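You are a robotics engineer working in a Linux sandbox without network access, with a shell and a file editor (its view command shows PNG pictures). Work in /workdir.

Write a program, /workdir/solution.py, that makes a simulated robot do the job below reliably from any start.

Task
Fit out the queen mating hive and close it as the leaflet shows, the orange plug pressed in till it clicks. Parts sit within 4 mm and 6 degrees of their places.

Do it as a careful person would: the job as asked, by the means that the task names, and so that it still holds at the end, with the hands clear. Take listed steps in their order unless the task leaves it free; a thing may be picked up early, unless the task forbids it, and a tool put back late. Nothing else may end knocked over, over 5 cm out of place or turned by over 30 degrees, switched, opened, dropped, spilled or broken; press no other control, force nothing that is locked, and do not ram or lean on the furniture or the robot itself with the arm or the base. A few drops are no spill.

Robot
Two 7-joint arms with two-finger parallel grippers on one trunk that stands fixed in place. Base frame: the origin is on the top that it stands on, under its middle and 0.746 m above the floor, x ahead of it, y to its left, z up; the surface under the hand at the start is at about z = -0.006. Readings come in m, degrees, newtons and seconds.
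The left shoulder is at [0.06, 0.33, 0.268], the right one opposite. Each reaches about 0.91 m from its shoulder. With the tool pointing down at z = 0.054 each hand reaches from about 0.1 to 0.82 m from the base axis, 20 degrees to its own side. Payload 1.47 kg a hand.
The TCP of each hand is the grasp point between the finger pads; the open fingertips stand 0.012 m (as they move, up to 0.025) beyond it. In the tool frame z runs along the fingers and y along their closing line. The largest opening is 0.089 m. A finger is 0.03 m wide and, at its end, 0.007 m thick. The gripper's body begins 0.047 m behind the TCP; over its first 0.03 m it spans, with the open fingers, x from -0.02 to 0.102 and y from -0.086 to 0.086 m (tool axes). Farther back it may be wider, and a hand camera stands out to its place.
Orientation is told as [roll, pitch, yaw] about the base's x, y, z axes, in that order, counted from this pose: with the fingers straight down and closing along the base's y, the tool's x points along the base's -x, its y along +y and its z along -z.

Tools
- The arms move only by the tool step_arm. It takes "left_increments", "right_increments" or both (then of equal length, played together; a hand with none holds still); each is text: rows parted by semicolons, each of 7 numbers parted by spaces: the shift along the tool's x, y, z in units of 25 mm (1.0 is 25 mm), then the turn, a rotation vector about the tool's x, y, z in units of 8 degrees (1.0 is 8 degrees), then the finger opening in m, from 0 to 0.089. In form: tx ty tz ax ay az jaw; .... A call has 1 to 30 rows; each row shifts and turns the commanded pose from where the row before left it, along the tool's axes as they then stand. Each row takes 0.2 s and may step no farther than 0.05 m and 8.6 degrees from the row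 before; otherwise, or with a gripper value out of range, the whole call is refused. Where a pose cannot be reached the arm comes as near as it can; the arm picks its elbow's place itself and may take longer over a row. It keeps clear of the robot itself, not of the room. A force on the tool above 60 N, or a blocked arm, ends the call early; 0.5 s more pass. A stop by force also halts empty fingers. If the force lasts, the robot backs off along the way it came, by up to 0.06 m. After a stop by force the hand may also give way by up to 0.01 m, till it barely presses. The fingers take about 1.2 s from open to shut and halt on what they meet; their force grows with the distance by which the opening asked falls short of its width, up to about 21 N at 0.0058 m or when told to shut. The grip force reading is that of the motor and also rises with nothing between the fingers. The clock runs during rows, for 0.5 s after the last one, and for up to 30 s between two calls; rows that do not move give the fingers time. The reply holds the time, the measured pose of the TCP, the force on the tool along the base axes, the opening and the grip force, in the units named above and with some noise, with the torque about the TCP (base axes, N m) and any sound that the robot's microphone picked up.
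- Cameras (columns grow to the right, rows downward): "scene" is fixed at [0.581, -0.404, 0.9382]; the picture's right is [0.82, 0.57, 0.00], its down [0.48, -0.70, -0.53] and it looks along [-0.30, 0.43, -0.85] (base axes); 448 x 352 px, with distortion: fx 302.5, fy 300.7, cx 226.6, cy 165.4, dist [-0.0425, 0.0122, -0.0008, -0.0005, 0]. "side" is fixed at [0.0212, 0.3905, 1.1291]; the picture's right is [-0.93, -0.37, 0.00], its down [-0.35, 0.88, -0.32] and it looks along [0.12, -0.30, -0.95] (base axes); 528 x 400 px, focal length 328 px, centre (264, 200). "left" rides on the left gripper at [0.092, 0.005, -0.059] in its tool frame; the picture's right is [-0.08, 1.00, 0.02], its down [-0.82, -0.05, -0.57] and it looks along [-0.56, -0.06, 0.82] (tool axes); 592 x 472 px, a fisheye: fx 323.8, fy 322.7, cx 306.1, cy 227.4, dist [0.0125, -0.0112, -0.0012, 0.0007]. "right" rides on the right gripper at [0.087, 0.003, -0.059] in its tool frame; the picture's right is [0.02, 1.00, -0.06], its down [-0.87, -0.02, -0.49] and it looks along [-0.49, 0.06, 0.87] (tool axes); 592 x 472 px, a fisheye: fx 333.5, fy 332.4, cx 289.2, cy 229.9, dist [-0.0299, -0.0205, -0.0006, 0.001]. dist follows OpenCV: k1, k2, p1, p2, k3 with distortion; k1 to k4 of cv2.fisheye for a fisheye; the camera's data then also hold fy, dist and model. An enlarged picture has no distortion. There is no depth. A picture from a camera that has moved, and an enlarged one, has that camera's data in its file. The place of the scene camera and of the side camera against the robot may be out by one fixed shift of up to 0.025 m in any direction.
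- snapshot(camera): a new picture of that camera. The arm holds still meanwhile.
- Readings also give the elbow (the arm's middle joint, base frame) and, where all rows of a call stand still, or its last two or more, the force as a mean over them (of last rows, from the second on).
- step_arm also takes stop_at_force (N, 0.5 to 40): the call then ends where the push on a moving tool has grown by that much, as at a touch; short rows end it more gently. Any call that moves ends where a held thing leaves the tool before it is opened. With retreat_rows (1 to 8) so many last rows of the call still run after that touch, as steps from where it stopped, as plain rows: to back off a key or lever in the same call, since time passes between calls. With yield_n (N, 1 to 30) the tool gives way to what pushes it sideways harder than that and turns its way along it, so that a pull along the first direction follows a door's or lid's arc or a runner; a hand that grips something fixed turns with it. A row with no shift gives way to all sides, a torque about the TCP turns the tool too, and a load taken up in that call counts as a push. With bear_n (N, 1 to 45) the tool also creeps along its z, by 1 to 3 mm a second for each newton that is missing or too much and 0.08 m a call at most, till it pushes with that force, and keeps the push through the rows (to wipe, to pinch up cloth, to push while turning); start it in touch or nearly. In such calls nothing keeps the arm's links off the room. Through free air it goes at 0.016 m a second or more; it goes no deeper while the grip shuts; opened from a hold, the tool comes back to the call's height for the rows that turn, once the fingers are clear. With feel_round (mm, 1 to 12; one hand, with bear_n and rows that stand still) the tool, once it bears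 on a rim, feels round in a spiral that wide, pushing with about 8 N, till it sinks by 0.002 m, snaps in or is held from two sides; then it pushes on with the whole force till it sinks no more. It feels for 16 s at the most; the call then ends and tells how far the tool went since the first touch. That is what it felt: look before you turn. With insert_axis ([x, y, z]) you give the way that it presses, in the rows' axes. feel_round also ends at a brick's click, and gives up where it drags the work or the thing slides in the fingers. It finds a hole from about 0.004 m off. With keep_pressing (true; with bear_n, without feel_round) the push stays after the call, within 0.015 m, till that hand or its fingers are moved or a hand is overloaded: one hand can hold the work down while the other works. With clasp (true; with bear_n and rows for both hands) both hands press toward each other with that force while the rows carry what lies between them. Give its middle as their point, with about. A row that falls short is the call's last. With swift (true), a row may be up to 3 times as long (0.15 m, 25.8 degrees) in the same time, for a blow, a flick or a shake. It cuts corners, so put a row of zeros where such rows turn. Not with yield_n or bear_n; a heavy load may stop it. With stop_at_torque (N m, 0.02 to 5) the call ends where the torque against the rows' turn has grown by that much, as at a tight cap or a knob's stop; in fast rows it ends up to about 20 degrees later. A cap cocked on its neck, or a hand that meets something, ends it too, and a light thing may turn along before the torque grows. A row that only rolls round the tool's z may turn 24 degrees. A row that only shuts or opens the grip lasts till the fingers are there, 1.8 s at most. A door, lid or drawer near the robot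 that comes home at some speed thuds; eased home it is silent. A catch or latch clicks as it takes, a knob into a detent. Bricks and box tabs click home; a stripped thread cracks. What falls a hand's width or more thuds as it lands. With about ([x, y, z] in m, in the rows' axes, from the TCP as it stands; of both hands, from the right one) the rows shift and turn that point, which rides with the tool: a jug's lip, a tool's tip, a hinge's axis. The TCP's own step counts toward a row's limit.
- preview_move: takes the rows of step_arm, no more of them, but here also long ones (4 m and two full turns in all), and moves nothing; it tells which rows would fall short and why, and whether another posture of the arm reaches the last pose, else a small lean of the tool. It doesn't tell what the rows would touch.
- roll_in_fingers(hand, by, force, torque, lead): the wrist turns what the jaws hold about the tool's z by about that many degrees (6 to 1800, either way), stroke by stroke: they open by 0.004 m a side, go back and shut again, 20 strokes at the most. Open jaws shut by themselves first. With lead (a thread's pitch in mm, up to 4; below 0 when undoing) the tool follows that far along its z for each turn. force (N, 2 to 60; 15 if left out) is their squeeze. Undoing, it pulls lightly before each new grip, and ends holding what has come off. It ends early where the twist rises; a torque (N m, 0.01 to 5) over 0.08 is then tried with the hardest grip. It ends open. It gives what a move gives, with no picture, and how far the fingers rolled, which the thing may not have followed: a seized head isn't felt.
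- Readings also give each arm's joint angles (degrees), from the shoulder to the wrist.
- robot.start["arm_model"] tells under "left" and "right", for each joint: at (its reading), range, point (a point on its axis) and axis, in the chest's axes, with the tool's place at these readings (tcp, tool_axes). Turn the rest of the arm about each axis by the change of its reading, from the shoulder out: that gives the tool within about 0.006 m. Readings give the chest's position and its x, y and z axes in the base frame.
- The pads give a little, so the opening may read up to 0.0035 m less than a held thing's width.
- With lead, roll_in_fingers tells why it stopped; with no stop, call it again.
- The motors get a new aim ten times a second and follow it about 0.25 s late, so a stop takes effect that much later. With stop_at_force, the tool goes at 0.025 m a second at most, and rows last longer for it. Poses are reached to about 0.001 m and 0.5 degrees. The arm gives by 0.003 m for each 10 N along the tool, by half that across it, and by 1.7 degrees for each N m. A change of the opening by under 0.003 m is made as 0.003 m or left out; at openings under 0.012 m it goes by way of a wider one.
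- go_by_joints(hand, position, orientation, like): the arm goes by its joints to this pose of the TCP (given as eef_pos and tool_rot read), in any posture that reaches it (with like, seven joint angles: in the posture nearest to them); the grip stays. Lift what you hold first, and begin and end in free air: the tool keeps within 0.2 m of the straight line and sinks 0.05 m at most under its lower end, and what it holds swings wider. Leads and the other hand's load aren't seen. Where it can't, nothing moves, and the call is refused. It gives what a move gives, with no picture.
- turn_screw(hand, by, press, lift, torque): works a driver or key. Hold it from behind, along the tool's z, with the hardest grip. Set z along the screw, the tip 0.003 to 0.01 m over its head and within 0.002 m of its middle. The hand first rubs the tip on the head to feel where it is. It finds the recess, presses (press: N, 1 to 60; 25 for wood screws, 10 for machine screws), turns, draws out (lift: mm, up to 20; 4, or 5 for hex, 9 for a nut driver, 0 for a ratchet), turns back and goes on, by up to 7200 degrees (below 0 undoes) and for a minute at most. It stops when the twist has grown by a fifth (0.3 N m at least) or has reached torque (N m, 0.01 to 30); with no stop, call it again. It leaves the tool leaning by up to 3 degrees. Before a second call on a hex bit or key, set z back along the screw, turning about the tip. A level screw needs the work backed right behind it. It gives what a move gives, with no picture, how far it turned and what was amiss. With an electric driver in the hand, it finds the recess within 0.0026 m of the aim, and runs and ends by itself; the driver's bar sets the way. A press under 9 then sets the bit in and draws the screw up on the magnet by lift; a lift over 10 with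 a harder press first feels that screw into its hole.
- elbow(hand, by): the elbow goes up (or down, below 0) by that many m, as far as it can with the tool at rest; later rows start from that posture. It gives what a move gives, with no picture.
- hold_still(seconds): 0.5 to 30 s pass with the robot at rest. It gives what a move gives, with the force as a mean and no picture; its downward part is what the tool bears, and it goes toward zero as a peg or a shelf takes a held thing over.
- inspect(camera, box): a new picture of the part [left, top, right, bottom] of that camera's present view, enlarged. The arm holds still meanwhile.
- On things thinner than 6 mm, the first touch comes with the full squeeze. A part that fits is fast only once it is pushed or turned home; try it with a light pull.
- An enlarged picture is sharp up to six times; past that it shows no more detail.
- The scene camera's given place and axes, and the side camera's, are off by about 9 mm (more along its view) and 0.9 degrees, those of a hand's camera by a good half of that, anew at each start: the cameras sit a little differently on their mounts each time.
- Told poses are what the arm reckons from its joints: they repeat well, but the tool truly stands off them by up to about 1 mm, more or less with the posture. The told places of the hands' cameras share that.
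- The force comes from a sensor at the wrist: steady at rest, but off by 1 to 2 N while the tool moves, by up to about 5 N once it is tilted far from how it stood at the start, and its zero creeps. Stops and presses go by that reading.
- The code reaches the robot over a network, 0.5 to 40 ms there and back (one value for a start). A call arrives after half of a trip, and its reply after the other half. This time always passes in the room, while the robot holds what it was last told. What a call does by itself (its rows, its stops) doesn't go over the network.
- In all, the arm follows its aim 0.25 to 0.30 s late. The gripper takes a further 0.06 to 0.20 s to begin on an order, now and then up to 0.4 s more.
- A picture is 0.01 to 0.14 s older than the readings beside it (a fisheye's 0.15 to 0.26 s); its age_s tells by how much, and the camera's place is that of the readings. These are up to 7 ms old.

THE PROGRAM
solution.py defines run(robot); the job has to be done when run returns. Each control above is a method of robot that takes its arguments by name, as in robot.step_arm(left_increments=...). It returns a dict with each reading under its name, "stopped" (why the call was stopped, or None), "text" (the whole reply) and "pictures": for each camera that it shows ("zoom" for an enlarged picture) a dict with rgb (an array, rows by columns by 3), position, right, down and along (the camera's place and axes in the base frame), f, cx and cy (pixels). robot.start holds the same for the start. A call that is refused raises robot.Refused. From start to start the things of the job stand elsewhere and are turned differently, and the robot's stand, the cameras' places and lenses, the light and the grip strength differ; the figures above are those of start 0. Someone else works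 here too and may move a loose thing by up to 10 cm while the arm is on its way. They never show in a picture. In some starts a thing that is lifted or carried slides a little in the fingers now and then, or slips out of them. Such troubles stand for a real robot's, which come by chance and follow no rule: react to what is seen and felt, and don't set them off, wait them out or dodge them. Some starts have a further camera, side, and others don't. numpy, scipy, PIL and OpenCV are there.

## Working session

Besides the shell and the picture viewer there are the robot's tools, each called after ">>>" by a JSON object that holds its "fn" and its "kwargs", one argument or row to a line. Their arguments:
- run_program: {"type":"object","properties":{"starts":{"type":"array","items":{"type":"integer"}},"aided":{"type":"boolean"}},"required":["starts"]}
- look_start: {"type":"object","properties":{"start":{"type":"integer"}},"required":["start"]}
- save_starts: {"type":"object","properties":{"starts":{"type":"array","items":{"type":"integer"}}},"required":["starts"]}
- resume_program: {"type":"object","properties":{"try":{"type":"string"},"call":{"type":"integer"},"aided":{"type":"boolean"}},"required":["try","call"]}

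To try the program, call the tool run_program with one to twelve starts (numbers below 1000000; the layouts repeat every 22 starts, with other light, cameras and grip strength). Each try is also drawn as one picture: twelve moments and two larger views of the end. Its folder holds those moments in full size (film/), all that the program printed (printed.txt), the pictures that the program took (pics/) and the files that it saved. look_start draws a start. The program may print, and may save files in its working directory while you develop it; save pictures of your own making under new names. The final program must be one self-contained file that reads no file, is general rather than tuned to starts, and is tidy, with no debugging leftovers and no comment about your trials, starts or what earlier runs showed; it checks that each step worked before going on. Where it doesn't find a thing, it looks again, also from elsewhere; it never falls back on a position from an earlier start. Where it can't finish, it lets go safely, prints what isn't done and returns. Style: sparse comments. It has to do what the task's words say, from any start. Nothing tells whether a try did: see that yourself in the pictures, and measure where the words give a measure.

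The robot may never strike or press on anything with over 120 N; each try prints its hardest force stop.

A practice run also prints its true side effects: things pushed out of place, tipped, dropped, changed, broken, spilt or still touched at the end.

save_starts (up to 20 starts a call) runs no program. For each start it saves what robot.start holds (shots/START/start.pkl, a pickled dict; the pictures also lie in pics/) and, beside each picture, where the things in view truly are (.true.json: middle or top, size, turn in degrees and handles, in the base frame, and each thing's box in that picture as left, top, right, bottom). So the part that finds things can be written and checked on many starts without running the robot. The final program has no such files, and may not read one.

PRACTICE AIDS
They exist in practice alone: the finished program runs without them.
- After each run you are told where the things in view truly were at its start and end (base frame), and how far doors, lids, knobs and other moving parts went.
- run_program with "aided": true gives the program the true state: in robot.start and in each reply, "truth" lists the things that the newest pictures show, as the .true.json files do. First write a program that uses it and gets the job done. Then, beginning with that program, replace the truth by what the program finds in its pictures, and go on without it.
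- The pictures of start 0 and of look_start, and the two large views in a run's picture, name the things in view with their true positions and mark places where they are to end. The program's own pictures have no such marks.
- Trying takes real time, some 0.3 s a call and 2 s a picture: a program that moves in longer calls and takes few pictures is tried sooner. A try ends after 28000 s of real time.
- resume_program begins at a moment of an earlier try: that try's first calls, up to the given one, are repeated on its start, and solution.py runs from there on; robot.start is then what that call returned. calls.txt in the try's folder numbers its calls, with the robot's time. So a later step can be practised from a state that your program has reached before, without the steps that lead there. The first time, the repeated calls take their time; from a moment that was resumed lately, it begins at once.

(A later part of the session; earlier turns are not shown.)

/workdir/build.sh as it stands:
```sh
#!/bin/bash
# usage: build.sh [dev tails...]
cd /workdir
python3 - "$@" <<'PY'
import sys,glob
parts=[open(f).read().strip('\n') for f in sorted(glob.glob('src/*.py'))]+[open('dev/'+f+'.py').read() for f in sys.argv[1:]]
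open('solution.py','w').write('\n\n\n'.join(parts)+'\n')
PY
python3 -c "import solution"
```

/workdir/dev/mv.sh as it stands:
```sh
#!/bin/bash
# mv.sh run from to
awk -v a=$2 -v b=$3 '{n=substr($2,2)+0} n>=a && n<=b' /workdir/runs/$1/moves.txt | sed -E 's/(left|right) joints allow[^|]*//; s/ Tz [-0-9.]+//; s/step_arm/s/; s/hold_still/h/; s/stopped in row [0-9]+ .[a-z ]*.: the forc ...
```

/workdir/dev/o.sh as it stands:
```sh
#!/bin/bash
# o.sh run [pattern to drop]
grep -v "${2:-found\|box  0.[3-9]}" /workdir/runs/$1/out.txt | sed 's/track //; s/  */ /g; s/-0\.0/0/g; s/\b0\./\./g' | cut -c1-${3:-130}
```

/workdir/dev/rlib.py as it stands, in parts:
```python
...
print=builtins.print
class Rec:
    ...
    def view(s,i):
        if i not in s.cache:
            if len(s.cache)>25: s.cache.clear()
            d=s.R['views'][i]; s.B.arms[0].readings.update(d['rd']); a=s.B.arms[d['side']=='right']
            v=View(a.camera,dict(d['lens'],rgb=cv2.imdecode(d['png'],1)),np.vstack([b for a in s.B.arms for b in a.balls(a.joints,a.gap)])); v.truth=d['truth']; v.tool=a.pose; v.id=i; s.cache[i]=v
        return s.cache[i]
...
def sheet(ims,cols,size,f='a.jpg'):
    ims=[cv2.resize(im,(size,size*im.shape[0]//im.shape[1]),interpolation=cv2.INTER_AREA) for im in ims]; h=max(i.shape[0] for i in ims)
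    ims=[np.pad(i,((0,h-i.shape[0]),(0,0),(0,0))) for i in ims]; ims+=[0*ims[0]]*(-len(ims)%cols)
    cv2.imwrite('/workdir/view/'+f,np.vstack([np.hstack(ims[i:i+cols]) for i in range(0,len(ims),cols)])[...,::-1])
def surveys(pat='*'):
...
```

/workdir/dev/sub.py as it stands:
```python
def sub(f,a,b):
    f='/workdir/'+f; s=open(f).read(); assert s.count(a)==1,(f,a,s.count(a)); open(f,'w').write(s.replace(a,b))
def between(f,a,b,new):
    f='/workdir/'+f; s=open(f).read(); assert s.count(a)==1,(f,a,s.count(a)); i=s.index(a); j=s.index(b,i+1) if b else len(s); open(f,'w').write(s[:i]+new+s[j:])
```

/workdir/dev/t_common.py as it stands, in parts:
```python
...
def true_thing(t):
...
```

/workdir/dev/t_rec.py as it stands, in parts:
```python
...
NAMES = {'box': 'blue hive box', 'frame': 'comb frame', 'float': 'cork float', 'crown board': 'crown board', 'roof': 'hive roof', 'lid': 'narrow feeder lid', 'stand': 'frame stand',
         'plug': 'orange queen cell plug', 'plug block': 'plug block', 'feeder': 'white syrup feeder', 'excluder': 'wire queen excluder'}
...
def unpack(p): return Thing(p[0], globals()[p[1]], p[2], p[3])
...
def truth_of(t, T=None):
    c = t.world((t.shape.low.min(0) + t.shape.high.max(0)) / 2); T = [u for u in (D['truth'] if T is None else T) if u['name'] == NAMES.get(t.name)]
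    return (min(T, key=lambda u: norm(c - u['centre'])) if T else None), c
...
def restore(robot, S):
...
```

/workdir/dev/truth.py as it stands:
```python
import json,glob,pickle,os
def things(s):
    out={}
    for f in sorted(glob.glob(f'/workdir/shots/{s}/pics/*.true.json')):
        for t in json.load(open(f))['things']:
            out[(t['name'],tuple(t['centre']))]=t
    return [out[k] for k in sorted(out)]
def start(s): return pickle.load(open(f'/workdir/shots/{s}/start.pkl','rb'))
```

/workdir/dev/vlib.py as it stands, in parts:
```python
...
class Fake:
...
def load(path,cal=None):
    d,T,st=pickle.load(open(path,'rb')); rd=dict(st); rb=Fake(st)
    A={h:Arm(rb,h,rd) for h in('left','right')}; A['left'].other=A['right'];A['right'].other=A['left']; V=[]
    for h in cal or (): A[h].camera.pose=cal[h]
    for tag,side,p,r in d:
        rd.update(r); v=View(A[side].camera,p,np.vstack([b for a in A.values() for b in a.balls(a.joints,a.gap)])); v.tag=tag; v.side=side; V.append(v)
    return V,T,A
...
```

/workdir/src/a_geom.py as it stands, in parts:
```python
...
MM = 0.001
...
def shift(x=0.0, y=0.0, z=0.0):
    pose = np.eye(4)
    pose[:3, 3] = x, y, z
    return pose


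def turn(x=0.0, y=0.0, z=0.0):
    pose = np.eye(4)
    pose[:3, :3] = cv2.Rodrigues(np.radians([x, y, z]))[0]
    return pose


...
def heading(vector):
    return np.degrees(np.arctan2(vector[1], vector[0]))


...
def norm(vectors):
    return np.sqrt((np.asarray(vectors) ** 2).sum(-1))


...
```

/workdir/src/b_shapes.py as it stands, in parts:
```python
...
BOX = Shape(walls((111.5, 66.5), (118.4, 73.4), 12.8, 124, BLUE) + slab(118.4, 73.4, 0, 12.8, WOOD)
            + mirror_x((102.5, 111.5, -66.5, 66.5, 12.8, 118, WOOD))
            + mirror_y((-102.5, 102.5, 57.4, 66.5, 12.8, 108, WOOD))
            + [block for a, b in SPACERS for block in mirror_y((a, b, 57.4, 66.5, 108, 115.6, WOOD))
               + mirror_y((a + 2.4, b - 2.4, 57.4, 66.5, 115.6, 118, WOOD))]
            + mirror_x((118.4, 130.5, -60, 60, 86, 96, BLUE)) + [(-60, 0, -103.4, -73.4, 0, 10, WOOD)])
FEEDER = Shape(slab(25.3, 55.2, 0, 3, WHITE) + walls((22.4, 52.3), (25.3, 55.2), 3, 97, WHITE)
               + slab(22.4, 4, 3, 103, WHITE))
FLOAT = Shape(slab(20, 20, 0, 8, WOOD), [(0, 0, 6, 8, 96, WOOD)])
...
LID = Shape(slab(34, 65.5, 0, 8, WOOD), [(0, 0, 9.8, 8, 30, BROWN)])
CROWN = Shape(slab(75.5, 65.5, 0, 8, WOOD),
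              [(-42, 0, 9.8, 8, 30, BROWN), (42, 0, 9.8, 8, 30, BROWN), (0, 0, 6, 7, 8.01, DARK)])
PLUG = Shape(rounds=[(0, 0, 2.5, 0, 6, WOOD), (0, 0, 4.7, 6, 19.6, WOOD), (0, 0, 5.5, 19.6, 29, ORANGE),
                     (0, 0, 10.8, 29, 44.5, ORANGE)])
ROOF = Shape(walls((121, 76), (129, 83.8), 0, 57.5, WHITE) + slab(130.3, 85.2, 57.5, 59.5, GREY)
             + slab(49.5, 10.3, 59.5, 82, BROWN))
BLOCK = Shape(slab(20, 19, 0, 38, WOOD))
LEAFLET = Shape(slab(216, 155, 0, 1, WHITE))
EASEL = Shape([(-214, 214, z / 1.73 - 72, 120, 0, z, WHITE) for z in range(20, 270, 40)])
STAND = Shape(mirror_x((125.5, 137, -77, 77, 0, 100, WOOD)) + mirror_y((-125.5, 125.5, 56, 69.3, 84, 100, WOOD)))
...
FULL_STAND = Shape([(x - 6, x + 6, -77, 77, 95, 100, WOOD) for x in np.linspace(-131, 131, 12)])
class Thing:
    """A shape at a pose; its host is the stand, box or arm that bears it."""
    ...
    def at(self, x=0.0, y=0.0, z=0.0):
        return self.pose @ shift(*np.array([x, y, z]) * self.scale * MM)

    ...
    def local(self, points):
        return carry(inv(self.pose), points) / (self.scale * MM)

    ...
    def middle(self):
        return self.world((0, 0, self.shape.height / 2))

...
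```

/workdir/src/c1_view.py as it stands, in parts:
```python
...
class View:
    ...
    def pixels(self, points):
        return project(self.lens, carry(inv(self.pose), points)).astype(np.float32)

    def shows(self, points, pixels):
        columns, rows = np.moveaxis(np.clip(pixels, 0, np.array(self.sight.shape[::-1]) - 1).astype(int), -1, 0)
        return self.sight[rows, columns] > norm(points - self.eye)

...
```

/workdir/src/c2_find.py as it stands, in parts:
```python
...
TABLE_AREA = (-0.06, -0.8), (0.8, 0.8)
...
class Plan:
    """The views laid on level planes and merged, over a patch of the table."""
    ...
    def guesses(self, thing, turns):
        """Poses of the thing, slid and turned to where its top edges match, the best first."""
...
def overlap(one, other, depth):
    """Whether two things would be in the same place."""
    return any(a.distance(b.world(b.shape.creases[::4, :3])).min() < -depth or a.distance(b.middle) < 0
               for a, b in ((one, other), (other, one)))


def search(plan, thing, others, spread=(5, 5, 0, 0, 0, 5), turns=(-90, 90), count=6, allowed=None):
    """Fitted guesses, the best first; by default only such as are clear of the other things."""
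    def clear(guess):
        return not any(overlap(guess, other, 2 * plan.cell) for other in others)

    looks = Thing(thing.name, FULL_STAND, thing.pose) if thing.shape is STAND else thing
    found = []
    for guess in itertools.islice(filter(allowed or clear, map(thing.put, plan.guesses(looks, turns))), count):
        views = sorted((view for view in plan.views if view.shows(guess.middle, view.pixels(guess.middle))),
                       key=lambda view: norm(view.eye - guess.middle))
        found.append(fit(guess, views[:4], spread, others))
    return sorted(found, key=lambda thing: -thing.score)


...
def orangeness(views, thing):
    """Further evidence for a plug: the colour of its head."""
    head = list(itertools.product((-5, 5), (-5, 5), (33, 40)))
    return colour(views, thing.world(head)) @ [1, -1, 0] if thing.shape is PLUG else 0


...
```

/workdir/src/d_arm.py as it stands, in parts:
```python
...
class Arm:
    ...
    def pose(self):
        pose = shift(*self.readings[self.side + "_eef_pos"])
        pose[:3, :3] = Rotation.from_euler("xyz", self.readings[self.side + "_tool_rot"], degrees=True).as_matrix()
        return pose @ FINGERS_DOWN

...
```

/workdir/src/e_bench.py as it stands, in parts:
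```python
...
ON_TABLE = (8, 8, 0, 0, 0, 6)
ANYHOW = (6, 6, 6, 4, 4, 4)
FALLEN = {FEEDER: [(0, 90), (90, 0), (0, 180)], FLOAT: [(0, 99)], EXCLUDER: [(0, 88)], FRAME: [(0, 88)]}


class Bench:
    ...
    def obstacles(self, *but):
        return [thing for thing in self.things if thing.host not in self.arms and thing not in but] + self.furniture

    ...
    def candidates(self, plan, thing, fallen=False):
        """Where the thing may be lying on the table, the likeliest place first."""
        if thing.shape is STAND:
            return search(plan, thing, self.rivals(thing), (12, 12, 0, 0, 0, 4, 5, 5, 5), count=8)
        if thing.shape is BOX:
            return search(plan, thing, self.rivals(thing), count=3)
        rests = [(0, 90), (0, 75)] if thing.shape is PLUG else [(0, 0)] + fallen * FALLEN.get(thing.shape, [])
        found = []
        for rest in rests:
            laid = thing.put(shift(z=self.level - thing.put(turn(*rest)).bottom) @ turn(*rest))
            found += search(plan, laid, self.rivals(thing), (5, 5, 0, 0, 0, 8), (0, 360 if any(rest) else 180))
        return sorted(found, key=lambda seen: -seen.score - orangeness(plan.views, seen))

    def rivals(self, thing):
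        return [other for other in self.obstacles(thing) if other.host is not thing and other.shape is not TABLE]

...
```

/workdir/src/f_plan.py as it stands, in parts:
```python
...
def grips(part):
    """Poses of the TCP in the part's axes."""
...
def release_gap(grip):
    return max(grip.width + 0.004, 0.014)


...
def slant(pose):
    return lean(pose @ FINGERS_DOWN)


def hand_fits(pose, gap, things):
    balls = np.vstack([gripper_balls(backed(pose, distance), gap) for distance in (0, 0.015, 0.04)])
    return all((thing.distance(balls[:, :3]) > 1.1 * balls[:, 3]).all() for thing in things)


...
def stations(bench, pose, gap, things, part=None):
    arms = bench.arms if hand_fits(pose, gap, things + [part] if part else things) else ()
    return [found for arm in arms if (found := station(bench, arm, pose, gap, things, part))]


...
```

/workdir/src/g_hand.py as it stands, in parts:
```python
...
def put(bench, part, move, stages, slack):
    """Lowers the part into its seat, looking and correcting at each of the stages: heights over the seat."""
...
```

```bash
cd /workdir && dev/o.sh 024_start62 | tail -22; grep -n "go_by" runs/024_start62/moves.txt | tail -4 | cut -c1-150; echo; dev/o.sh 024_start45 | grep -B3 -A3 "no clear" ; dev/o.sh 024_start52 xxx | tail -32 | cut -c1-80 | uniq -f2
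```

```text
 387 #244 22 float held .51 d [-.4 .1 .1] [.2 .6 -.3] err [-2.5 .8 -1.1] y-.2 t1/0 
 406 #253 25 float .50 d [.6 -.4 -1.5] [.1 .1 .0] err [-2.3 .8 -3.4] y-1.0 t0/0 
 406 #253 STEP 3 excluder
 406 #253 PLAN excluder right to box slant 15/15 drop 9 cost .8
 409 #256 26 excluder .70 d [.1 -.2 -.1] [-.5 -.3 .0] err [-.1 -.2 -.3] y-.5 t0/0 
 412 #259 27 excluder .56 d [-.4 .2 0] [.3 .3 0] err [-.5 0 -.3] y-.5 t1/0 
 509 #278 SAY excluder: the excluder is jammed in the stand
 516 #282 TWIST right 1.0 slants 30 20 lever 105
 548 #309 28 excluder .60 d [-.2 .6 -.6] [.4 .2 .2] err [-.4 .1 -1.5] y0.5 t1/0 
 552 #312 29 excluder .51 d [-1.0 -.8 0] [-1.0 .2 0] err [-1.4 -.7 -.5] y0.5 t0/0 
 622 #347 PLAN excluder right to box slant 15/15 drop 9 cost .8
 622 #347 SAY excluder: the left arm has no clear way
 624 #349 PLAN excluder right to box slant 15/15 drop 9 cost .8
 624 #349 SAY excluder: the left arm has no clear way
 626 #351 PLAN excluder right to box slant 15/15 drop 9 cost .8
 626 #351 SAY excluder: the left arm has no clear way
 627 #353 PLAN excluder right to box slant 15/15 drop 9 cost .8
 627 #353 SAY excluder: the left arm has no clear way
 629 #355 PLAN excluder right to box slant 15/15 drop 9 cost .8
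 629 #355 SAY excluder: the left arm has no clear way
 631 #357 SAY Stopped: the excluder could not be put in its place. Not done: excluder, frame, frame, frame, frame, lid, crown boar
 631 #357 END
283: 521 #283 r go_by_joints [282.0 -645.0 424.8] [-0.4 -0.6 0.1] gap 60.0 Tz 0.02  
284: 523 #284 l go_by_joints [632.1 280.8 344.7] [0.3 0.5 -0.2] gap 60.0 Tz -0.04  
285: 525 #285 l go_by_joints [365.8 -321.6 214.9] [0.2 0.5 0.1] gap 60.0 Tz -0.06  
307: 547 #307 r go_by_joints [462.5 -363.1 309.7] [0.5 -1.7 -0.7] gap 60.0 Tz -0.12  

 937 #369 33 excluder .28 d [.1 -2.9 -1.7] [-3.1 -.3 0] err [1.5 -2.6 -5.9] y0.5 t6/9 
 941 #372 34 excluder .42 d [-1.6 3.6 5.1] [3.4 -1.4 0] err [-.1 1.0 -.9] y-.4 t9/9 
1012 #409 PLAN excluder right to box slant 8/0 drop 12 cost .8
1012 #409 SAY excluder: the left arm has no clear way
1014 #411 SAY Stopped: the excluder could not be put in its place. Not done: excluder, frame, frame, frame, frame, lid, crown boar
1014 #411 END
 141 #76 STEP 0 feeder
scale 1.0460 level -.8
 found box .00 [.0 .8 -1.0] y-.3 t0/0
 found roof .44 [.0 1.0 -.9] y0.4 t0/0
 found stand .35 [-.5 0 -1.2] y-.4 t0/0
 found crown board .45 [-.1 .9 -1.1] y0.0 t0/0
 found lid .51 [0 1.9 -.1] y-.5 t0/0
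 found feeder .45 [-.5 1.9 -1.0] y0.1 t0/0
 found float .41 [-1.9 1.8 -.6] y0.1 t0/0
 found float .34 [-.8 .3 -.6] y-.1 t0/0
 found plug .16 [-2.2 .4 -2.7] y-8.3 t75/91
 found plug block .31 [-.8 .5 -2.0] y-.7 t0/90
 found frame .00 [-.6 .6 -2.3] y0.0 t0/0
 found frame .00 [.2 .1 -2.4] y-.3 t1/0
 found frame .00 [-.2 .3 -2.5] y-.3 t1/0
 found excluder .00 [.5 .5 -1.5] y-.5 t0/0
 found frame .00 [.2 -.1 -2.5] y0.3 t0/0
 141 #76 SAY feeder: no grip brings the feeder to its place
 162 #90 SAY Stopped: the feeder could not be put in its place. Not done: feeder
 162 #90 END
```

```bash
cd /workdir && ./build.sh t_common t_rec && cat > dev/r8.py <<'E'
from rlib import *
r=Rec('024_start52'); B=restore(Fake(dict(r.R['views'][0]['rd'])),pickle.load(open(r.path+'/state0.pkl','rb')))
f=[t for t in B.things if t.shape is FEEDER][0]; print(f.middle,heading(f.pose[:3,0]),'box',B.box.middle,heading(B.box.pose[:3,0]),[(t.name,t.middle,heading(t.pose[:3,0])) for t in B.furniture[1:]])
print([u for v in r.R['views'] for u in v['truth'] if 'leaf' in u['name']][0])
things=B.obstacles(f)
for g in grips(f):
    if slant(g.pose)<20: 
        p=f.pose@g.pose; q=B.box.at(75,0,16)@g.pose
        print('%.0f'%slant(g.pose),hand_fits(p,g.width+.01,things+[f]),[s.arm.side for s in stations(B,p,g.width+.01,things,f)],hand_fits(q,release_gap(g),things),[s.arm.side for s in stations(B,q,g.width,things)])
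E
cd dev && python3 r8.py
```

```text
[ 0.19 -0.46  0.05] 167.1137378323608 box [ 0.44 -0.18  0.06] -30.28620900094367 [('leaflet', array([ 0.03, -0.34,  0.13]), np.float64(-86.62217657985771))]
{'name': 'leaflet', 'centre': [0.726, -0.179, 0.13], 'size': [0.412, 0.189, 0.26], 'yaw': -85.0, 'tilt': 0, 'foot_top_z': [0.0, 0.26]}
0 False [] True []
0 False [] True []
15 False [] True []
15 False [] True []
15 True [] True ['left']
15 True [] True ['left']
0 False [] True []
0 False [] True []
15 False [] True ['left']
15 False [] True ['left']
15 False [] True []
15 False [] True []
```

```bash
cd /workdir/dev && cat > r9.py <<'E'
from rlib import *
from truth import things
for s in range(22):
    T=things(s); g=lambda n:[t for t in T if n in t['name']]
    st=true_thing(g('stand')[0]); print(s,*[(n[:4],*g(n)[0]['centre'][:2],g(n)[0]['yaw']) for n in ('leaf','stand','box') if g(n)],g('leaf')[0]['size'][0] if g('leaf') else '', 'ex %.0f'%st.local(g('excl')[0]['centre'])[0],sorted(int(st.local(t['centre'])[0]) for t in g('comb')))
for r in surveys():
    e=unpack(r.S['furniture'][1]); u=[u for u in r.T if 'leaf' in u['name']][0]; print(r.name,e.middle-u['centre'],heading(e.pose[:3,0])-u['yaw'])
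E
python3 r9.py
```

```text
0 ('leaf', 0.665, -0.087, -91.0) ('stan', 0.417, -0.264, -106.0) ('box', 0.348, 0.046, -175.0) 0.433 ex -94 [-47, 0, 50, 99]
1 ('leaf', 0.712, -0.119, -95.0) ('stan', 0.385, -0.425, -92.0) ('box', 0.346, -0.07, -2.0) 0.413 ex -95 [-48, 0, 50, 98]
2 ('leaf', 0.708, 0.0, -91.0) ('stan', 0.588, 0.409, 15.0) ('box', 0.342, 0.028, -94.0) 0.427 ex -114 [-48, 0, 49, 99]
3 ('stan', 0.349, -0.595, -81.0) ('box', 0.404, -0.225, -119.0)  ex -95 [-49, 0, 50, 99]
4 ('leaf', 0.62, -0.1, -99.0) ('stan', 0.389, -0.254, -95.0) ('box', 0.312, 0.045, -92.0) 0.447 ex -94 [-48, 0, 50, 100]
5 ('leaf', 0.738, 0.067, -96.0) ('stan', 0.359, -0.223, -88.0) ('box', 0.433, 0.032, -178.0) 0.45 ex -95 [-47, 0, 50, 99]
6 ('stan', 0.385, -0.434, -92.0) ('box', 0.354, -0.139, 1.0)  ex -94 [-47, 1, 50, 99]
7 ('leaf', 0.716, -0.036, -95.0) ('stan', 0.436, -0.376, -71.0) ('box', 0.369, -0.037, -97.0) 0.443 ex -95 [-48, 8, 55, 107]
8 ('stan', 0.467, -0.508, -89.0) ('box', 0.429, -0.199, -30.0)  ex -94 [-48, 1, 50, 107]
9 ('leaf', 0.688, 0.215, -91.0) ('stan', 0.437, -0.012, -78.0) ('box', 0.456, 0.307, 94.0) 0.446 ex -95 [-48, 0, 50, 99]
10 ('stan', 0.461, -0.165, -104.0) ('box', 0.401, 0.174, 103.0)  ex -94 [-53, 1, 50, 99]
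11 ('leaf', 0.685, 0.161, -86.0) ('stan', 0.477, -0.144, -91.0) ('box', 0.367, 0.168, -85.0) 0.443 ex -94 [-47, 1, 50, 99]
12 ('leaf', 0.711, -0.011, -91.0) ('stan', 0.455, -0.257, -89.0) ('box', 0.346, 0.044, -88.0) 0.42 ex -95 [-48, 0, 50, 99]
13 ('leaf', 0.708, 0.114, -95.0) ('stan', 0.365, -0.209, -96.0) ('box', 0.349, 0.11, -1.0) 0.446 ex -95 [-48, 0, 40, 81]
14 ('stan', 0.539, 0.153, 93.0) ('box', 0.399, -0.268, -18.0)  ex -94 [-48, -13, 50, 99]
15 ('leaf', 0.714, -0.192, -96.0) ('stan', 0.406, -0.422, -98.0) ('box', 0.398, -0.065, -98.0) 0.432 ex -95 [-48, 0, 49, 99]
16 ('leaf', 0.729, -0.028, -91.0) ('stan', 0.482, -0.253, -81.0) ('box', 0.439, 0.022, -3.0) 0.423 ex -95 [-48, 1, 50, 98]
17 ('leaf', 0.704, 0.06, -84.0) ('stan', 0.449, -0.274, -84.0) ('box', 0.458, 0.092, 91.0) 0.434 ex -95 [-48, 1, 49, 99]
18 ('leaf', 0.685, -0.194, -98.0) ('stan', 0.424, -0.455, -91.0) ('box', 0.314, -0.146, -97.0) 0.443 ex -95 [-48, 1, 50, 99]
19 ('leaf', 0.697, 0.206, -96.0) ('stan', 0.432, -0.177, -96.0) ('box', 0.394, 0.113, 14.0) 0.443 ex -94 [-48, 1, 50, 99]
20 ('leaf', 0.674, 0.189, -92.0) ('stan', 0.425, -0.077, -85.0) ('box', 0.334, 0.289, -98.0) 0.444 ex -95 [-48, 0, 49, 99]
21 ('stan', 0.511, -0.339, -88.0) ('box', 0.39, -0.041, 13.0)  ex -94 [-57, 1, 49, 99]
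018_start4 [-0.02  0.   -0.01] 0.14279652173901525
019_start20 [-0.02  0.   -0.01] 0.25403422563096
019_start9 [-0.02  0.   -0.01] -0.6307255629975117
024_start44 [-0.02 -0.   -0.01] -0.6360019440582505
024_start45 [-0.02  0.   -0.01] 0.02343369358359837
024_start46 [-0.02  0.   -0.01] -0.08051395848052323
024_start49 [-0.03  0.   -0.01] 0.11405674894308504
024_start50 [-0.02  0.   -0.01] 0.16463377937573398
024_start51 [-0.02  0.   -0.01] 0.1342695274920942
024_start52 [-0.7  -0.16 -0.  ] -1.6221765798577081
024_start62 [-0.02  0.   -0.01] 0.18247558437487044
```

```bash
cd /workdir/dev && cat > /tmp/e1.py <<'E'
import sys; sys.path.insert(0,'/workdir/dev')
from sub import *
sub('src/c2_find.py','''count=6, allowed=None):
    """Fitted guesses, the best first; by default only such as are clear of the other things."""
    def clear(guess):
        return not any(overlap(guess, other, 2 * plan.cell) for other in others)

    looks = Thing(thing.name, FULL_STAND, thing.pose) if thing.shape is STAND else thing
    found = []
    for guess in itertools.islice(filter(allowed or clear, map(thing.put, plan.guesses(looks, turns))), count):
''','''count=6, allowed=None, looks=None):
    """Fitted guesses, the best first; by default only such as are clear of the other things."""
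    def clear(guess):
        return not any(overlap(guess, other, 2 * plan.cell) for other in others)

    found, poses = [], plan.guesses(Thing(thing.name, looks or thing.shape, thing.pose, thing.scale), turns)
    for guess in itertools.islice(filter(allowed or clear, map(thing.put, poses)), count):
''')
between('src/e_bench.py','        if thing.shape is STAND:\n','    def rivals','''        rivals, found = self.rivals(thing), []
        if thing.shape is BOX:
            found = search(plan, thing, rivals, count=3)
        elif thing.shape is STAND:
            for looks, scale in ((FULL_STAND, 1), (STAND, 0.97), (STAND, 1.02)):
                found += search(plan, Thing(thing.name, STAND, thing.pose, scale), rivals, ANY_SIZE, count=4, looks=looks)
        else:
            for rest in [(0, 90), (0, 75)] if thing.shape is PLUG else [(0, 0)] + fallen * FALLEN.get(thing.shape, []):
                laid = thing.put(shift(z=self.level - thing.put(turn(*rest)).bottom) @ turn(*rest))
                found += search(plan, laid, rivals, (5, 5, 0, 0, 0, 8), (0, 360 if any(rest) else 180))
        return sorted(found, key=lambda seen: -seen.score - orangeness(plan.views, seen))

''')
sub('src/e_bench.py','ANYHOW = (6, 6, 6, 4, 4, 4)\n','ANYHOW = (6, 6, 6, 4, 4, 4)\nANY_SIZE = (8, 8, 0, 0, 0, 3, 4.5, 4.5, 4.5)\n')
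E
python3 /tmp/e1.py && cd .. && ./build.sh t_common t_rec && cd dev && cat > r10.py <<'E'
from rlib import *
for r in surveys():
    B=r.B; B.things=[t for t in r.things if t.shape in(BOX,ROOF)]; B.box=B.things[0]; B.furniture=B.furniture[:1]; t0=time.time()
    V=[r.view(i) for i in r.ids if r.R['views'][i]['lens'].get('model')=='fisheye'][:8]
    plan=Plan(V,*TABLE_AREA,.004)
    leaflet = Thing("leaflet", LEAFLET, shift(z=B.level + 0.136) @ turn(x=60)); u=[u for u in r.T if 'leaf' in u['name']][0]
    F=search(plan, leaflet, [B.box], (15, 40, 8, 0, 0, 3, 6, 6), (-120, -60), 6, lambda g: g.middle[0]>B.box.middle[0]+.1)
    print(r.name,len(V),'leaf',*['%.2f/%.0f'%(f.score,norm((f.middle-u['centre'])[:2])/MM) for f in F[:4]],end=' | ')
    seen=F[0]; B.furniture.append(Thing("leaflet", EASEL, shift(z=B.level - seen.pose[2, 3]) @ seen.pose @ turn(x=-60), seen.scale[0]))
    st=Thing('stand',STAND,shift(z=B.level)); u=truth_of(st,r.T)[0]; sh=lambda F:['%.2f/%.0f'%(f.score,norm((f.middle-u['centre'])[:2])/MM) for f in F[:5]]
    print('stand',*sh(B.candidates(plan,st)),end=' | ')
    V=[r.view(i) for i in r.ids[-3:]]; m=[t for t in r.things if t.shape is STAND][0].middle
    print(*sh(B.candidates(Plan(V,m-.25,m+.25,.002),st)),'%.0fs'%(time.time()-t0))
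E
python3 r10.py
```

```text
018_start4 8 leaf 0.73/22 0.58/22 0.24/205 0.24/207 | stand 0.53/0 0.53/0 0.29/4 0.27/13 0.15/36 | 0.54/0 0.54/0 0.54/0 0.40/11 0.35/23 13s
019_start20 8 leaf 0.82/23 0.82/23 0.25/119 0.16/169 | stand 0.48/2 0.48/2 0.48/2 0.48/2 0.21/373 | 0.51/1 0.51/1 0.51/1 0.51/1 0.51/1 13s
019_start9 8 leaf 0.85/23 0.85/23 0.41/27 0.17/389 | stand 0.47/1 0.47/1 0.47/1 0.47/1 0.21/35 | 0.52/0 0.52/0 0.52/0 0.52/0 0.52/0 12s
024_start44 8 leaf 0.72/21 0.72/21 0.19/116 0.19/120 | stand 0.37/1 0.37/1 0.37/1 0.20/307 0.18/35 | 0.35/2 0.35/2 0.35/2 0.35/2 0.35/2 12s
024_start45 8 leaf 0.72/20 0.72/20 0.37/27 0.08/393 | stand 0.31/1 0.31/1 0.27/6 0.18/367 0.17/390 | 0.39/0 0.39/0 0.39/0 0.31/6 0.28/11 12s
024_start46 8 leaf 0.86/21 0.86/21 0.13/410 0.08/229 | stand 0.52/0 0.52/0 0.19/449 0.17/88 0.14/101 | 0.53/1 0.53/1 0.47/5 0.40/2 0.37/22 12s
024_start49 8 leaf 0.85/23 0.70/28 0.18/447 0.18/449 | stand 0.40/0 0.40/0 0.34/6 0.20/34 0.19/244 | 0.46/0 0.46/0 0.46/0 0.46/0 0.46/0 12s
024_start50 8 leaf 0.83/21 0.23/434 0.22/118 0.22/225 | stand 0.40/0 0.19/102 0.19/308 0.18/35 0.18/137 | 0.44/1 0.44/1 0.44/1 0.44/1 0.15/80 12s
024_start51 8 leaf 0.81/22 0.23/71 0.12/229 0.12/211 | stand 0.38/2 0.28/5 0.20/32 0.19/16 0.18/338 | 0.41/1 0.41/1 0.38/5 0.38/5 0.37/7 12s
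024_start52 8 leaf 0.70/20 0.24/213 0.22/120 0.22/120 | stand 0.35/1 0.16/327 0.15/318 0.15/75 0.15/83 | 0.43/0 0.43/0 0.28/14 0.19/27 0.14/89 12s
024_start62 8 leaf 0.79/22 0.26/104 0.25/122 0.23/208 | stand 0.47/1 0.24/4 0.19/321 0.14/36 0.13/309 | 0.53/1 0.53/1 0.53/1 0.53/1 0.42/5 12s
```

```bash
cd /workdir/dev && cat > r11.py <<'E'
from rlib import *
ims=[]
for r in surveys():
    B=r.B; B.things=[t for t in r.things if t.shape in(BOX,ROOF)]+[true_thing(u) for u in r.T if 'stand' in u['name']][:1]; B.box=B.things[0]; B.furniture=B.furniture[:1]+[true_thing(u) for u in r.T if 'leaf' in u['name']][:1]; t0=time.time()
    V=[r.view(i) for i in r.ids if r.R['views'][i]['lens'].get('model')=='fisheye'][:8]
    plan=Plan(V,*TABLE_AREA,.002); print(r.name[4:],end=' ')
    for name, shape in (("crown board", CROWN), ("lid", LID), ("feeder", FEEDER), ("float", FLOAT),("float", FLOAT), ("plug", PLUG), ("plug block", BLOCK)):
        F=B.candidates(plan,Thing(name,shape,shift(z=B.level),B.box.scale)); E=[norm((truth_of(f,r.T)[1]-truth_of(f,r.T)[0]['centre'])[:2])/MM for f in F]
        k=next((i for i,e in enumerate(E) if e<8),None); w=next((i for i,e in enumerate(E) if e>20),None); sc=lambda i:'--' if i is None else '%.0f'%(100*(F[i].score+orangeness(V,F[i])))
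        print(name[-5:],sc(k)+'/'+sc(w)+'!'*(k!=0),end=' '); B.things.append(F[k or 0])
        if k!=0:
            for u in [u for u in r.T if u['name']==NAMES[name]]:
                c=np.array(u['centre']); v=sorted([v for v in V if v.shows(c,v.pixels(c))],key=lambda v:norm(v.eye-c))
                ims+=[cv2.resize(cv2.getRectSubPix(x.lens['rgb'],(90,90),tuple(map(float,x.pixels(c)))),(180,180),interpolation=cv2.INTER_CUBIC) for x in v[:2]]
    print('%.0fs'%(time.time()-t0))
sheet(ims,6,180)
E
python3 r11.py
```

```text
start4 board 51/21 lid 50/20 eeder 55/16 float 42/11 float 41/11 plug 47/18 block 36/13 26s
start20 board 50/21 lid 35/24 eeder 52/15 float 39/11 float 37/11 plug 48/22 block 37/14 26s
start9 board 45/21 lid 48/19 eeder 50/14 float 36/10 float 29/12 plug 40/24 block 35/22 25s
start44 board 43/17 lid 43/16 eeder 42/20 float 33/10 float 21/10 plug 46/21 block 39/14 28s
start45 board 46/35 lid 48/18 eeder 44/16 float 34/8 float 30/9 plug 39/23 block 31/18 31s
start46 board 46/21 lid 48/17 eeder 47/20 float 37/9 float 36/12 plug 48/29 block 37/24 28s
start49 board 50/19 lid 46/20 eeder 31/14 float 42/9 float 33/9 plug 53/20 block 35/20 32s
start50 board 49/33 lid 52/20 eeder 56/15 float 44/10 float 38/10 plug 47/17 block 41/13 33s
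start51 board 38/21 lid 49/18 eeder 35/14 float 36/10 float 29/11 plug 46/24 block 29/32! 29s
start52 board 48/19 lid 50/18 eeder 45/16 float 38/10 float 35/11 plug 39/22 block 31/22 32s
start62 board 36/13 lid 50/20 eeder 50/16 float 39/14 float --/14! plug 51/20 block --/21! 31s
```

View /workdir/view/a.jpg

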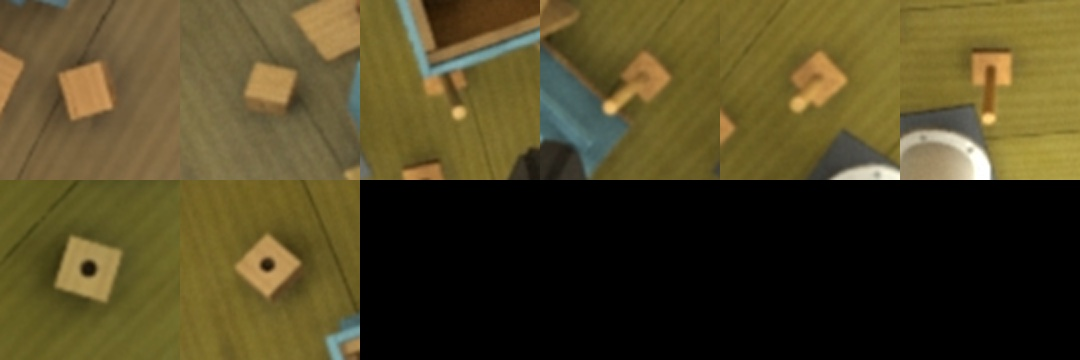

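```bash
cd /workdir/dev && cat > r12.py <<'E'
from rlib import *
for r in surveys():
    B=r.B; B.things=[t for t in r.things if t.shape in(BOX,ROOF)]+[true_thing(u) for u in r.T if 'stand' in u['name']][:1]; B.box=B.things[0]; B.furniture=B.furniture[:1]+[true_thing(u) for u in r.T if 'leaf' in u['name']][:1]; t0=time.time()
    V=[r.view(i) for i in r.ids if r.R['views'][i]['lens'].get('model')=='fisheye'][:8]
    plan=Plan(V,*TABLE_AREA,.002); print(r.name[4:],end=' ')
    for name, shape in (("crown board", CROWN), ("lid", LID), ("feeder", FEEDER), ("float", FLOAT),("float", FLOAT), ("plug", PLUG), ("plug block", BLOCK)):
        th=Thing(name,shape,shift(z=B.level),B.box.scale); rest=(0,90) if shape is PLUG else (0,0); th=th.put(shift(z=B.level - th.put(turn(*rest)).bottom) @ turn(*rest)); R=B.rivals(th); k=0; got=None
        for n,g in enumerate(map(th.put,plan.guesses(th,(0,360 if any(rest) else 180)))):
            u,c=truth_of(g,r.T); ok=not any(overlap(g,o,.004) for o in R)
            if ok and norm((c-u['centre'])[:2])<.008: got=g; break
            k+=ok
        print(name[-5:],'%d/%d'%(k,n)+'!'*(got is None),end=' ')
        if got: B.things.append(got)
    print()
E
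python3 r12.py
```

```text
start4 board 0/0 lid 0/0 eeder 0/0 float 0/0 float 0/1 plug 7/7 block 0/0 
start20 board 0/0 lid 0/0 eeder 0/0 float 0/0 float 0/1 plug 0/0 block 0/0 
start9 board 0/0 lid 0/0 eeder 0/0 float 0/0 float 0/1 plug 2/2 block 0/0 
start44 board 0/0 lid 0/0 eeder 1/1 float 0/0 float 0/1 plug 0/0 block 0/0 
start45 board 0/0 lid 0/0 eeder 0/0 float 0/0 float 0/1 plug 7/7 block 0/0 
start46 board 0/0 lid 0/0 eeder 0/0 float 0/0 float 0/1 plug 0/0 block 0/1 
start49 board 0/0 lid 0/0 eeder 0/0 float 0/0 float 0/1 plug 0/0 block 0/0 
start50 board 0/0 lid 0/0 eeder 0/0 float 0/0 float 0/1 plug 0/0 block 0/0 
start51 board 0/0 lid 0/0 eeder 0/0 float 0/0 float 0/1 plug 9/9 block 0/0 
start52 board 0/0 lid 0/0 eeder 0/0 float 0/0 float 0/1 plug 21/21 block 0/0 
start62 board 0/0 lid 0/0 eeder 0/0 float 0/0 float 8/9 plug 0/0 block 0/0 
```

```bash
cd /workdir && dev/o.sh 024_start51 | sed -n '/STEP 3/,+14p'; n=$(grep -m1 "does not go" runs/024_start51/out.txt | awk '{print substr($2,2)}'); dev/mv.sh 024_start51 $((n-20)) $n
```

```text
 356 #217 STEP 3 excluder
 356 #217 PLAN excluder right to box slant 1/0 drop 11 cost .7
 361 #220 28 excluder .43 d [-1.3 -.5 -.2] [.4 -.1 0] err [-.1 -.6 -1.2] y-.2 t0/0 
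 365 #223 29 excluder .56 d [-.5 .6 .4] [0 .6 .0] err [-.6 .1 -.8] y-.2 t0/0 
 394 #247 30 excluder held .41 d [-.3 .1 .3] [0 .3 -.4] err [-.1 .6 -.9] y0.1 t0/0 
 398 #251 32 excluder held .32 d [-2.3 .6 1.3] [.4 1.6 -.6] err [1.3 -.5 .3] y-.5 t2/1 
 419 #269 34 excluder held .33 d [.1 .1 -.7] [.1 -.3 .3] err [2.5 .1 -.6] y-.6 t1/3 
 441 #288 36 excluder held .40 d [.4 0 -.8] [0 -.1 .2] err [2.5 .6 -1.3] y-.5 t0/3 
 462 #305 SAY excluder: the excluder does not go in
 465 #307 PLAN excluder right to box slant 2/1 drop 12 cost .7
 467 #310 38 excluder held .34 d [.7 .0 -.3] [-.1 -.9 .0] err [1.6 .0 -.8] y-.9 t1/3 
 472 #314 40 excluder held .41 d [.1 -.1 .2] [-.1 .4 .2] err [2.3 .7 -1.7] y-.6 t0/2 
 494 #333 42 excluder held .33 d [.1 .3 -.4] [.2 -.3 -.1] err [2.3 -.1 -1.6] y-.6 t0/3 
 514 #349 44 excluder held .31 d [.3 .0 -.3] [0 -.5 .0] err [2.6 .8 -1.5] y-.6 t0/4 
 535 #366 SAY excluder: the excluder does not go in
 438 #285 r s [377.5 -77.5 199.6] [-0.2 -0.4 0.1] gap 9.5 miss [-1.0 0.3 67.5]0.5 TOUCH
 440 #286 r s [379.3 -78.6 225.2] [-0.1 -0.4 -0.5] gap 9.5 miss [-0.4 -0.7 -0.2]0.3 
 441 #287 r h [379.0 -78.6 225.2] [0.4 -0.9 -0.3] gap 9.5 
 441 #288 r snapshot [379.0 -78.6 225.2] [0.4 -0.9 -0.3] gap 9.5 taken
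 442 #289 r s [380.3 -77.7 225.9] [0.0 -0.3 -0.8] gap 9.5 miss [0.8 0.4 0.0]0.3 
 443 #290 r s [380.2 -77.8 225.8] [0.0 -0.4 -0.6] gap 9.5 miss [0.3 0.1 -0.2]0.2 
 443 #291 r s [379.2 -77.8 226.1] [0.0 -0.5 -0.6] gap 9.5 miss [-0.7 0.1 0.1]0.4 
 446 #292 r s [379.8 -77.2 199.4] [-0.3 -0.2 0.3] gap 9.5 miss [0.1 0.8 66.6]0.3 TOUCH
 448 #293 r s [380.9 -78.3 199.5] [0.0 -0.6 0.2] gap 9.5 miss [0.0 -0.2 0.8]0.3 
 448 #294 r s [380.9 -78.6 199.3] [0.1 -0.3 0.2] gap 9.5 miss [0.6 -0.5 66.5]0.3 TOUCH
 450 #295 r s [378.3 -77.3 198.7] [0.1 -0.3 -0.1] gap 9.5 miss [-0.2 0.6 0.0]0.3 
 451 #296 r s [378.7 -77.5 198.6] [0.0 -0.4 0.3] gap 9.5 miss [-0.4 0.4 65.8]0.5 TOUCH
 452 #297 r s [379.0 -79.6 199.2] [-0.1 1.1 0.8] gap 9.1 miss [-0.5 -0.2 0.5]0.2 
 453 #298 r s [379.1 -79.5 199.2] [-0.2 0.3 0.6] gap 9.1 miss [-0.5 -0.8 66.4]0.1 TOUCH
 454 #299 r s [380.0 -77.1 199.2] [-0.3 -0.6 0.6] gap 9.1 miss [0.2 -0.5 0.5]0.3 
 455 #300 r s [380.0 -76.9 199.0] [-0.2 0.0 0.0] gap 9.1 miss [0.2 0.4 66.2]0.2 TOUCH
 457 #301 r s [382.4 -78.0 198.9] [0.2 0.0 0.3] gap 9.1 miss [0.4 0.3 0.2]0.5 
 458 #302 r s [382.1 -78.0 198.8] [0.1 -0.5 0.3] gap 9.1 miss [1.3 0.1 66.0]0.5 TOUCH
 459 #303 r s [377.3 -77.2 199.1] [0.2 -0.5 0.8] gap 9.1 miss [-0.0 0.5 0.4]0.2 
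 460 #304 r s [377.2 -77.6 199.0] [-0.3 -0.7 0.4] gap 9.5 miss [-1.3 0.3 66.2]0.2 TOUCH
 462 #305 r s [379.9 -78.1 226.0] [0.2 0.2 0.3] gap 9.1 miss [0.2 -0.1 -0.1]0.2 
```

```bash
cd /workdir/dev && cat r2.py && python3 r2.py 024_start51 520 30 32 36
```

```text
from rlib import *
# r2.py run size ids: crops, raw and overlaid
r=Rec(sys.argv[1]); A=[];B=[]
for k in sys.argv[3:]:
    c=r.case(int(k)); f=fit(*c); v=c[1][0]; z=max(2,int(260/np.ptp(v.pixels(f.outline()),axis=0).max()))
    A.append(draw(v,[],z,mask=False,crop=f)); B.append(draw(v,[f],z,crop=f)); print(k,'%.2f'%f.score,end='; ')
sheet(A+B,len(A),int(sys.argv[2]))
30 0.41; 32 0.30; 36 0.33; 
```

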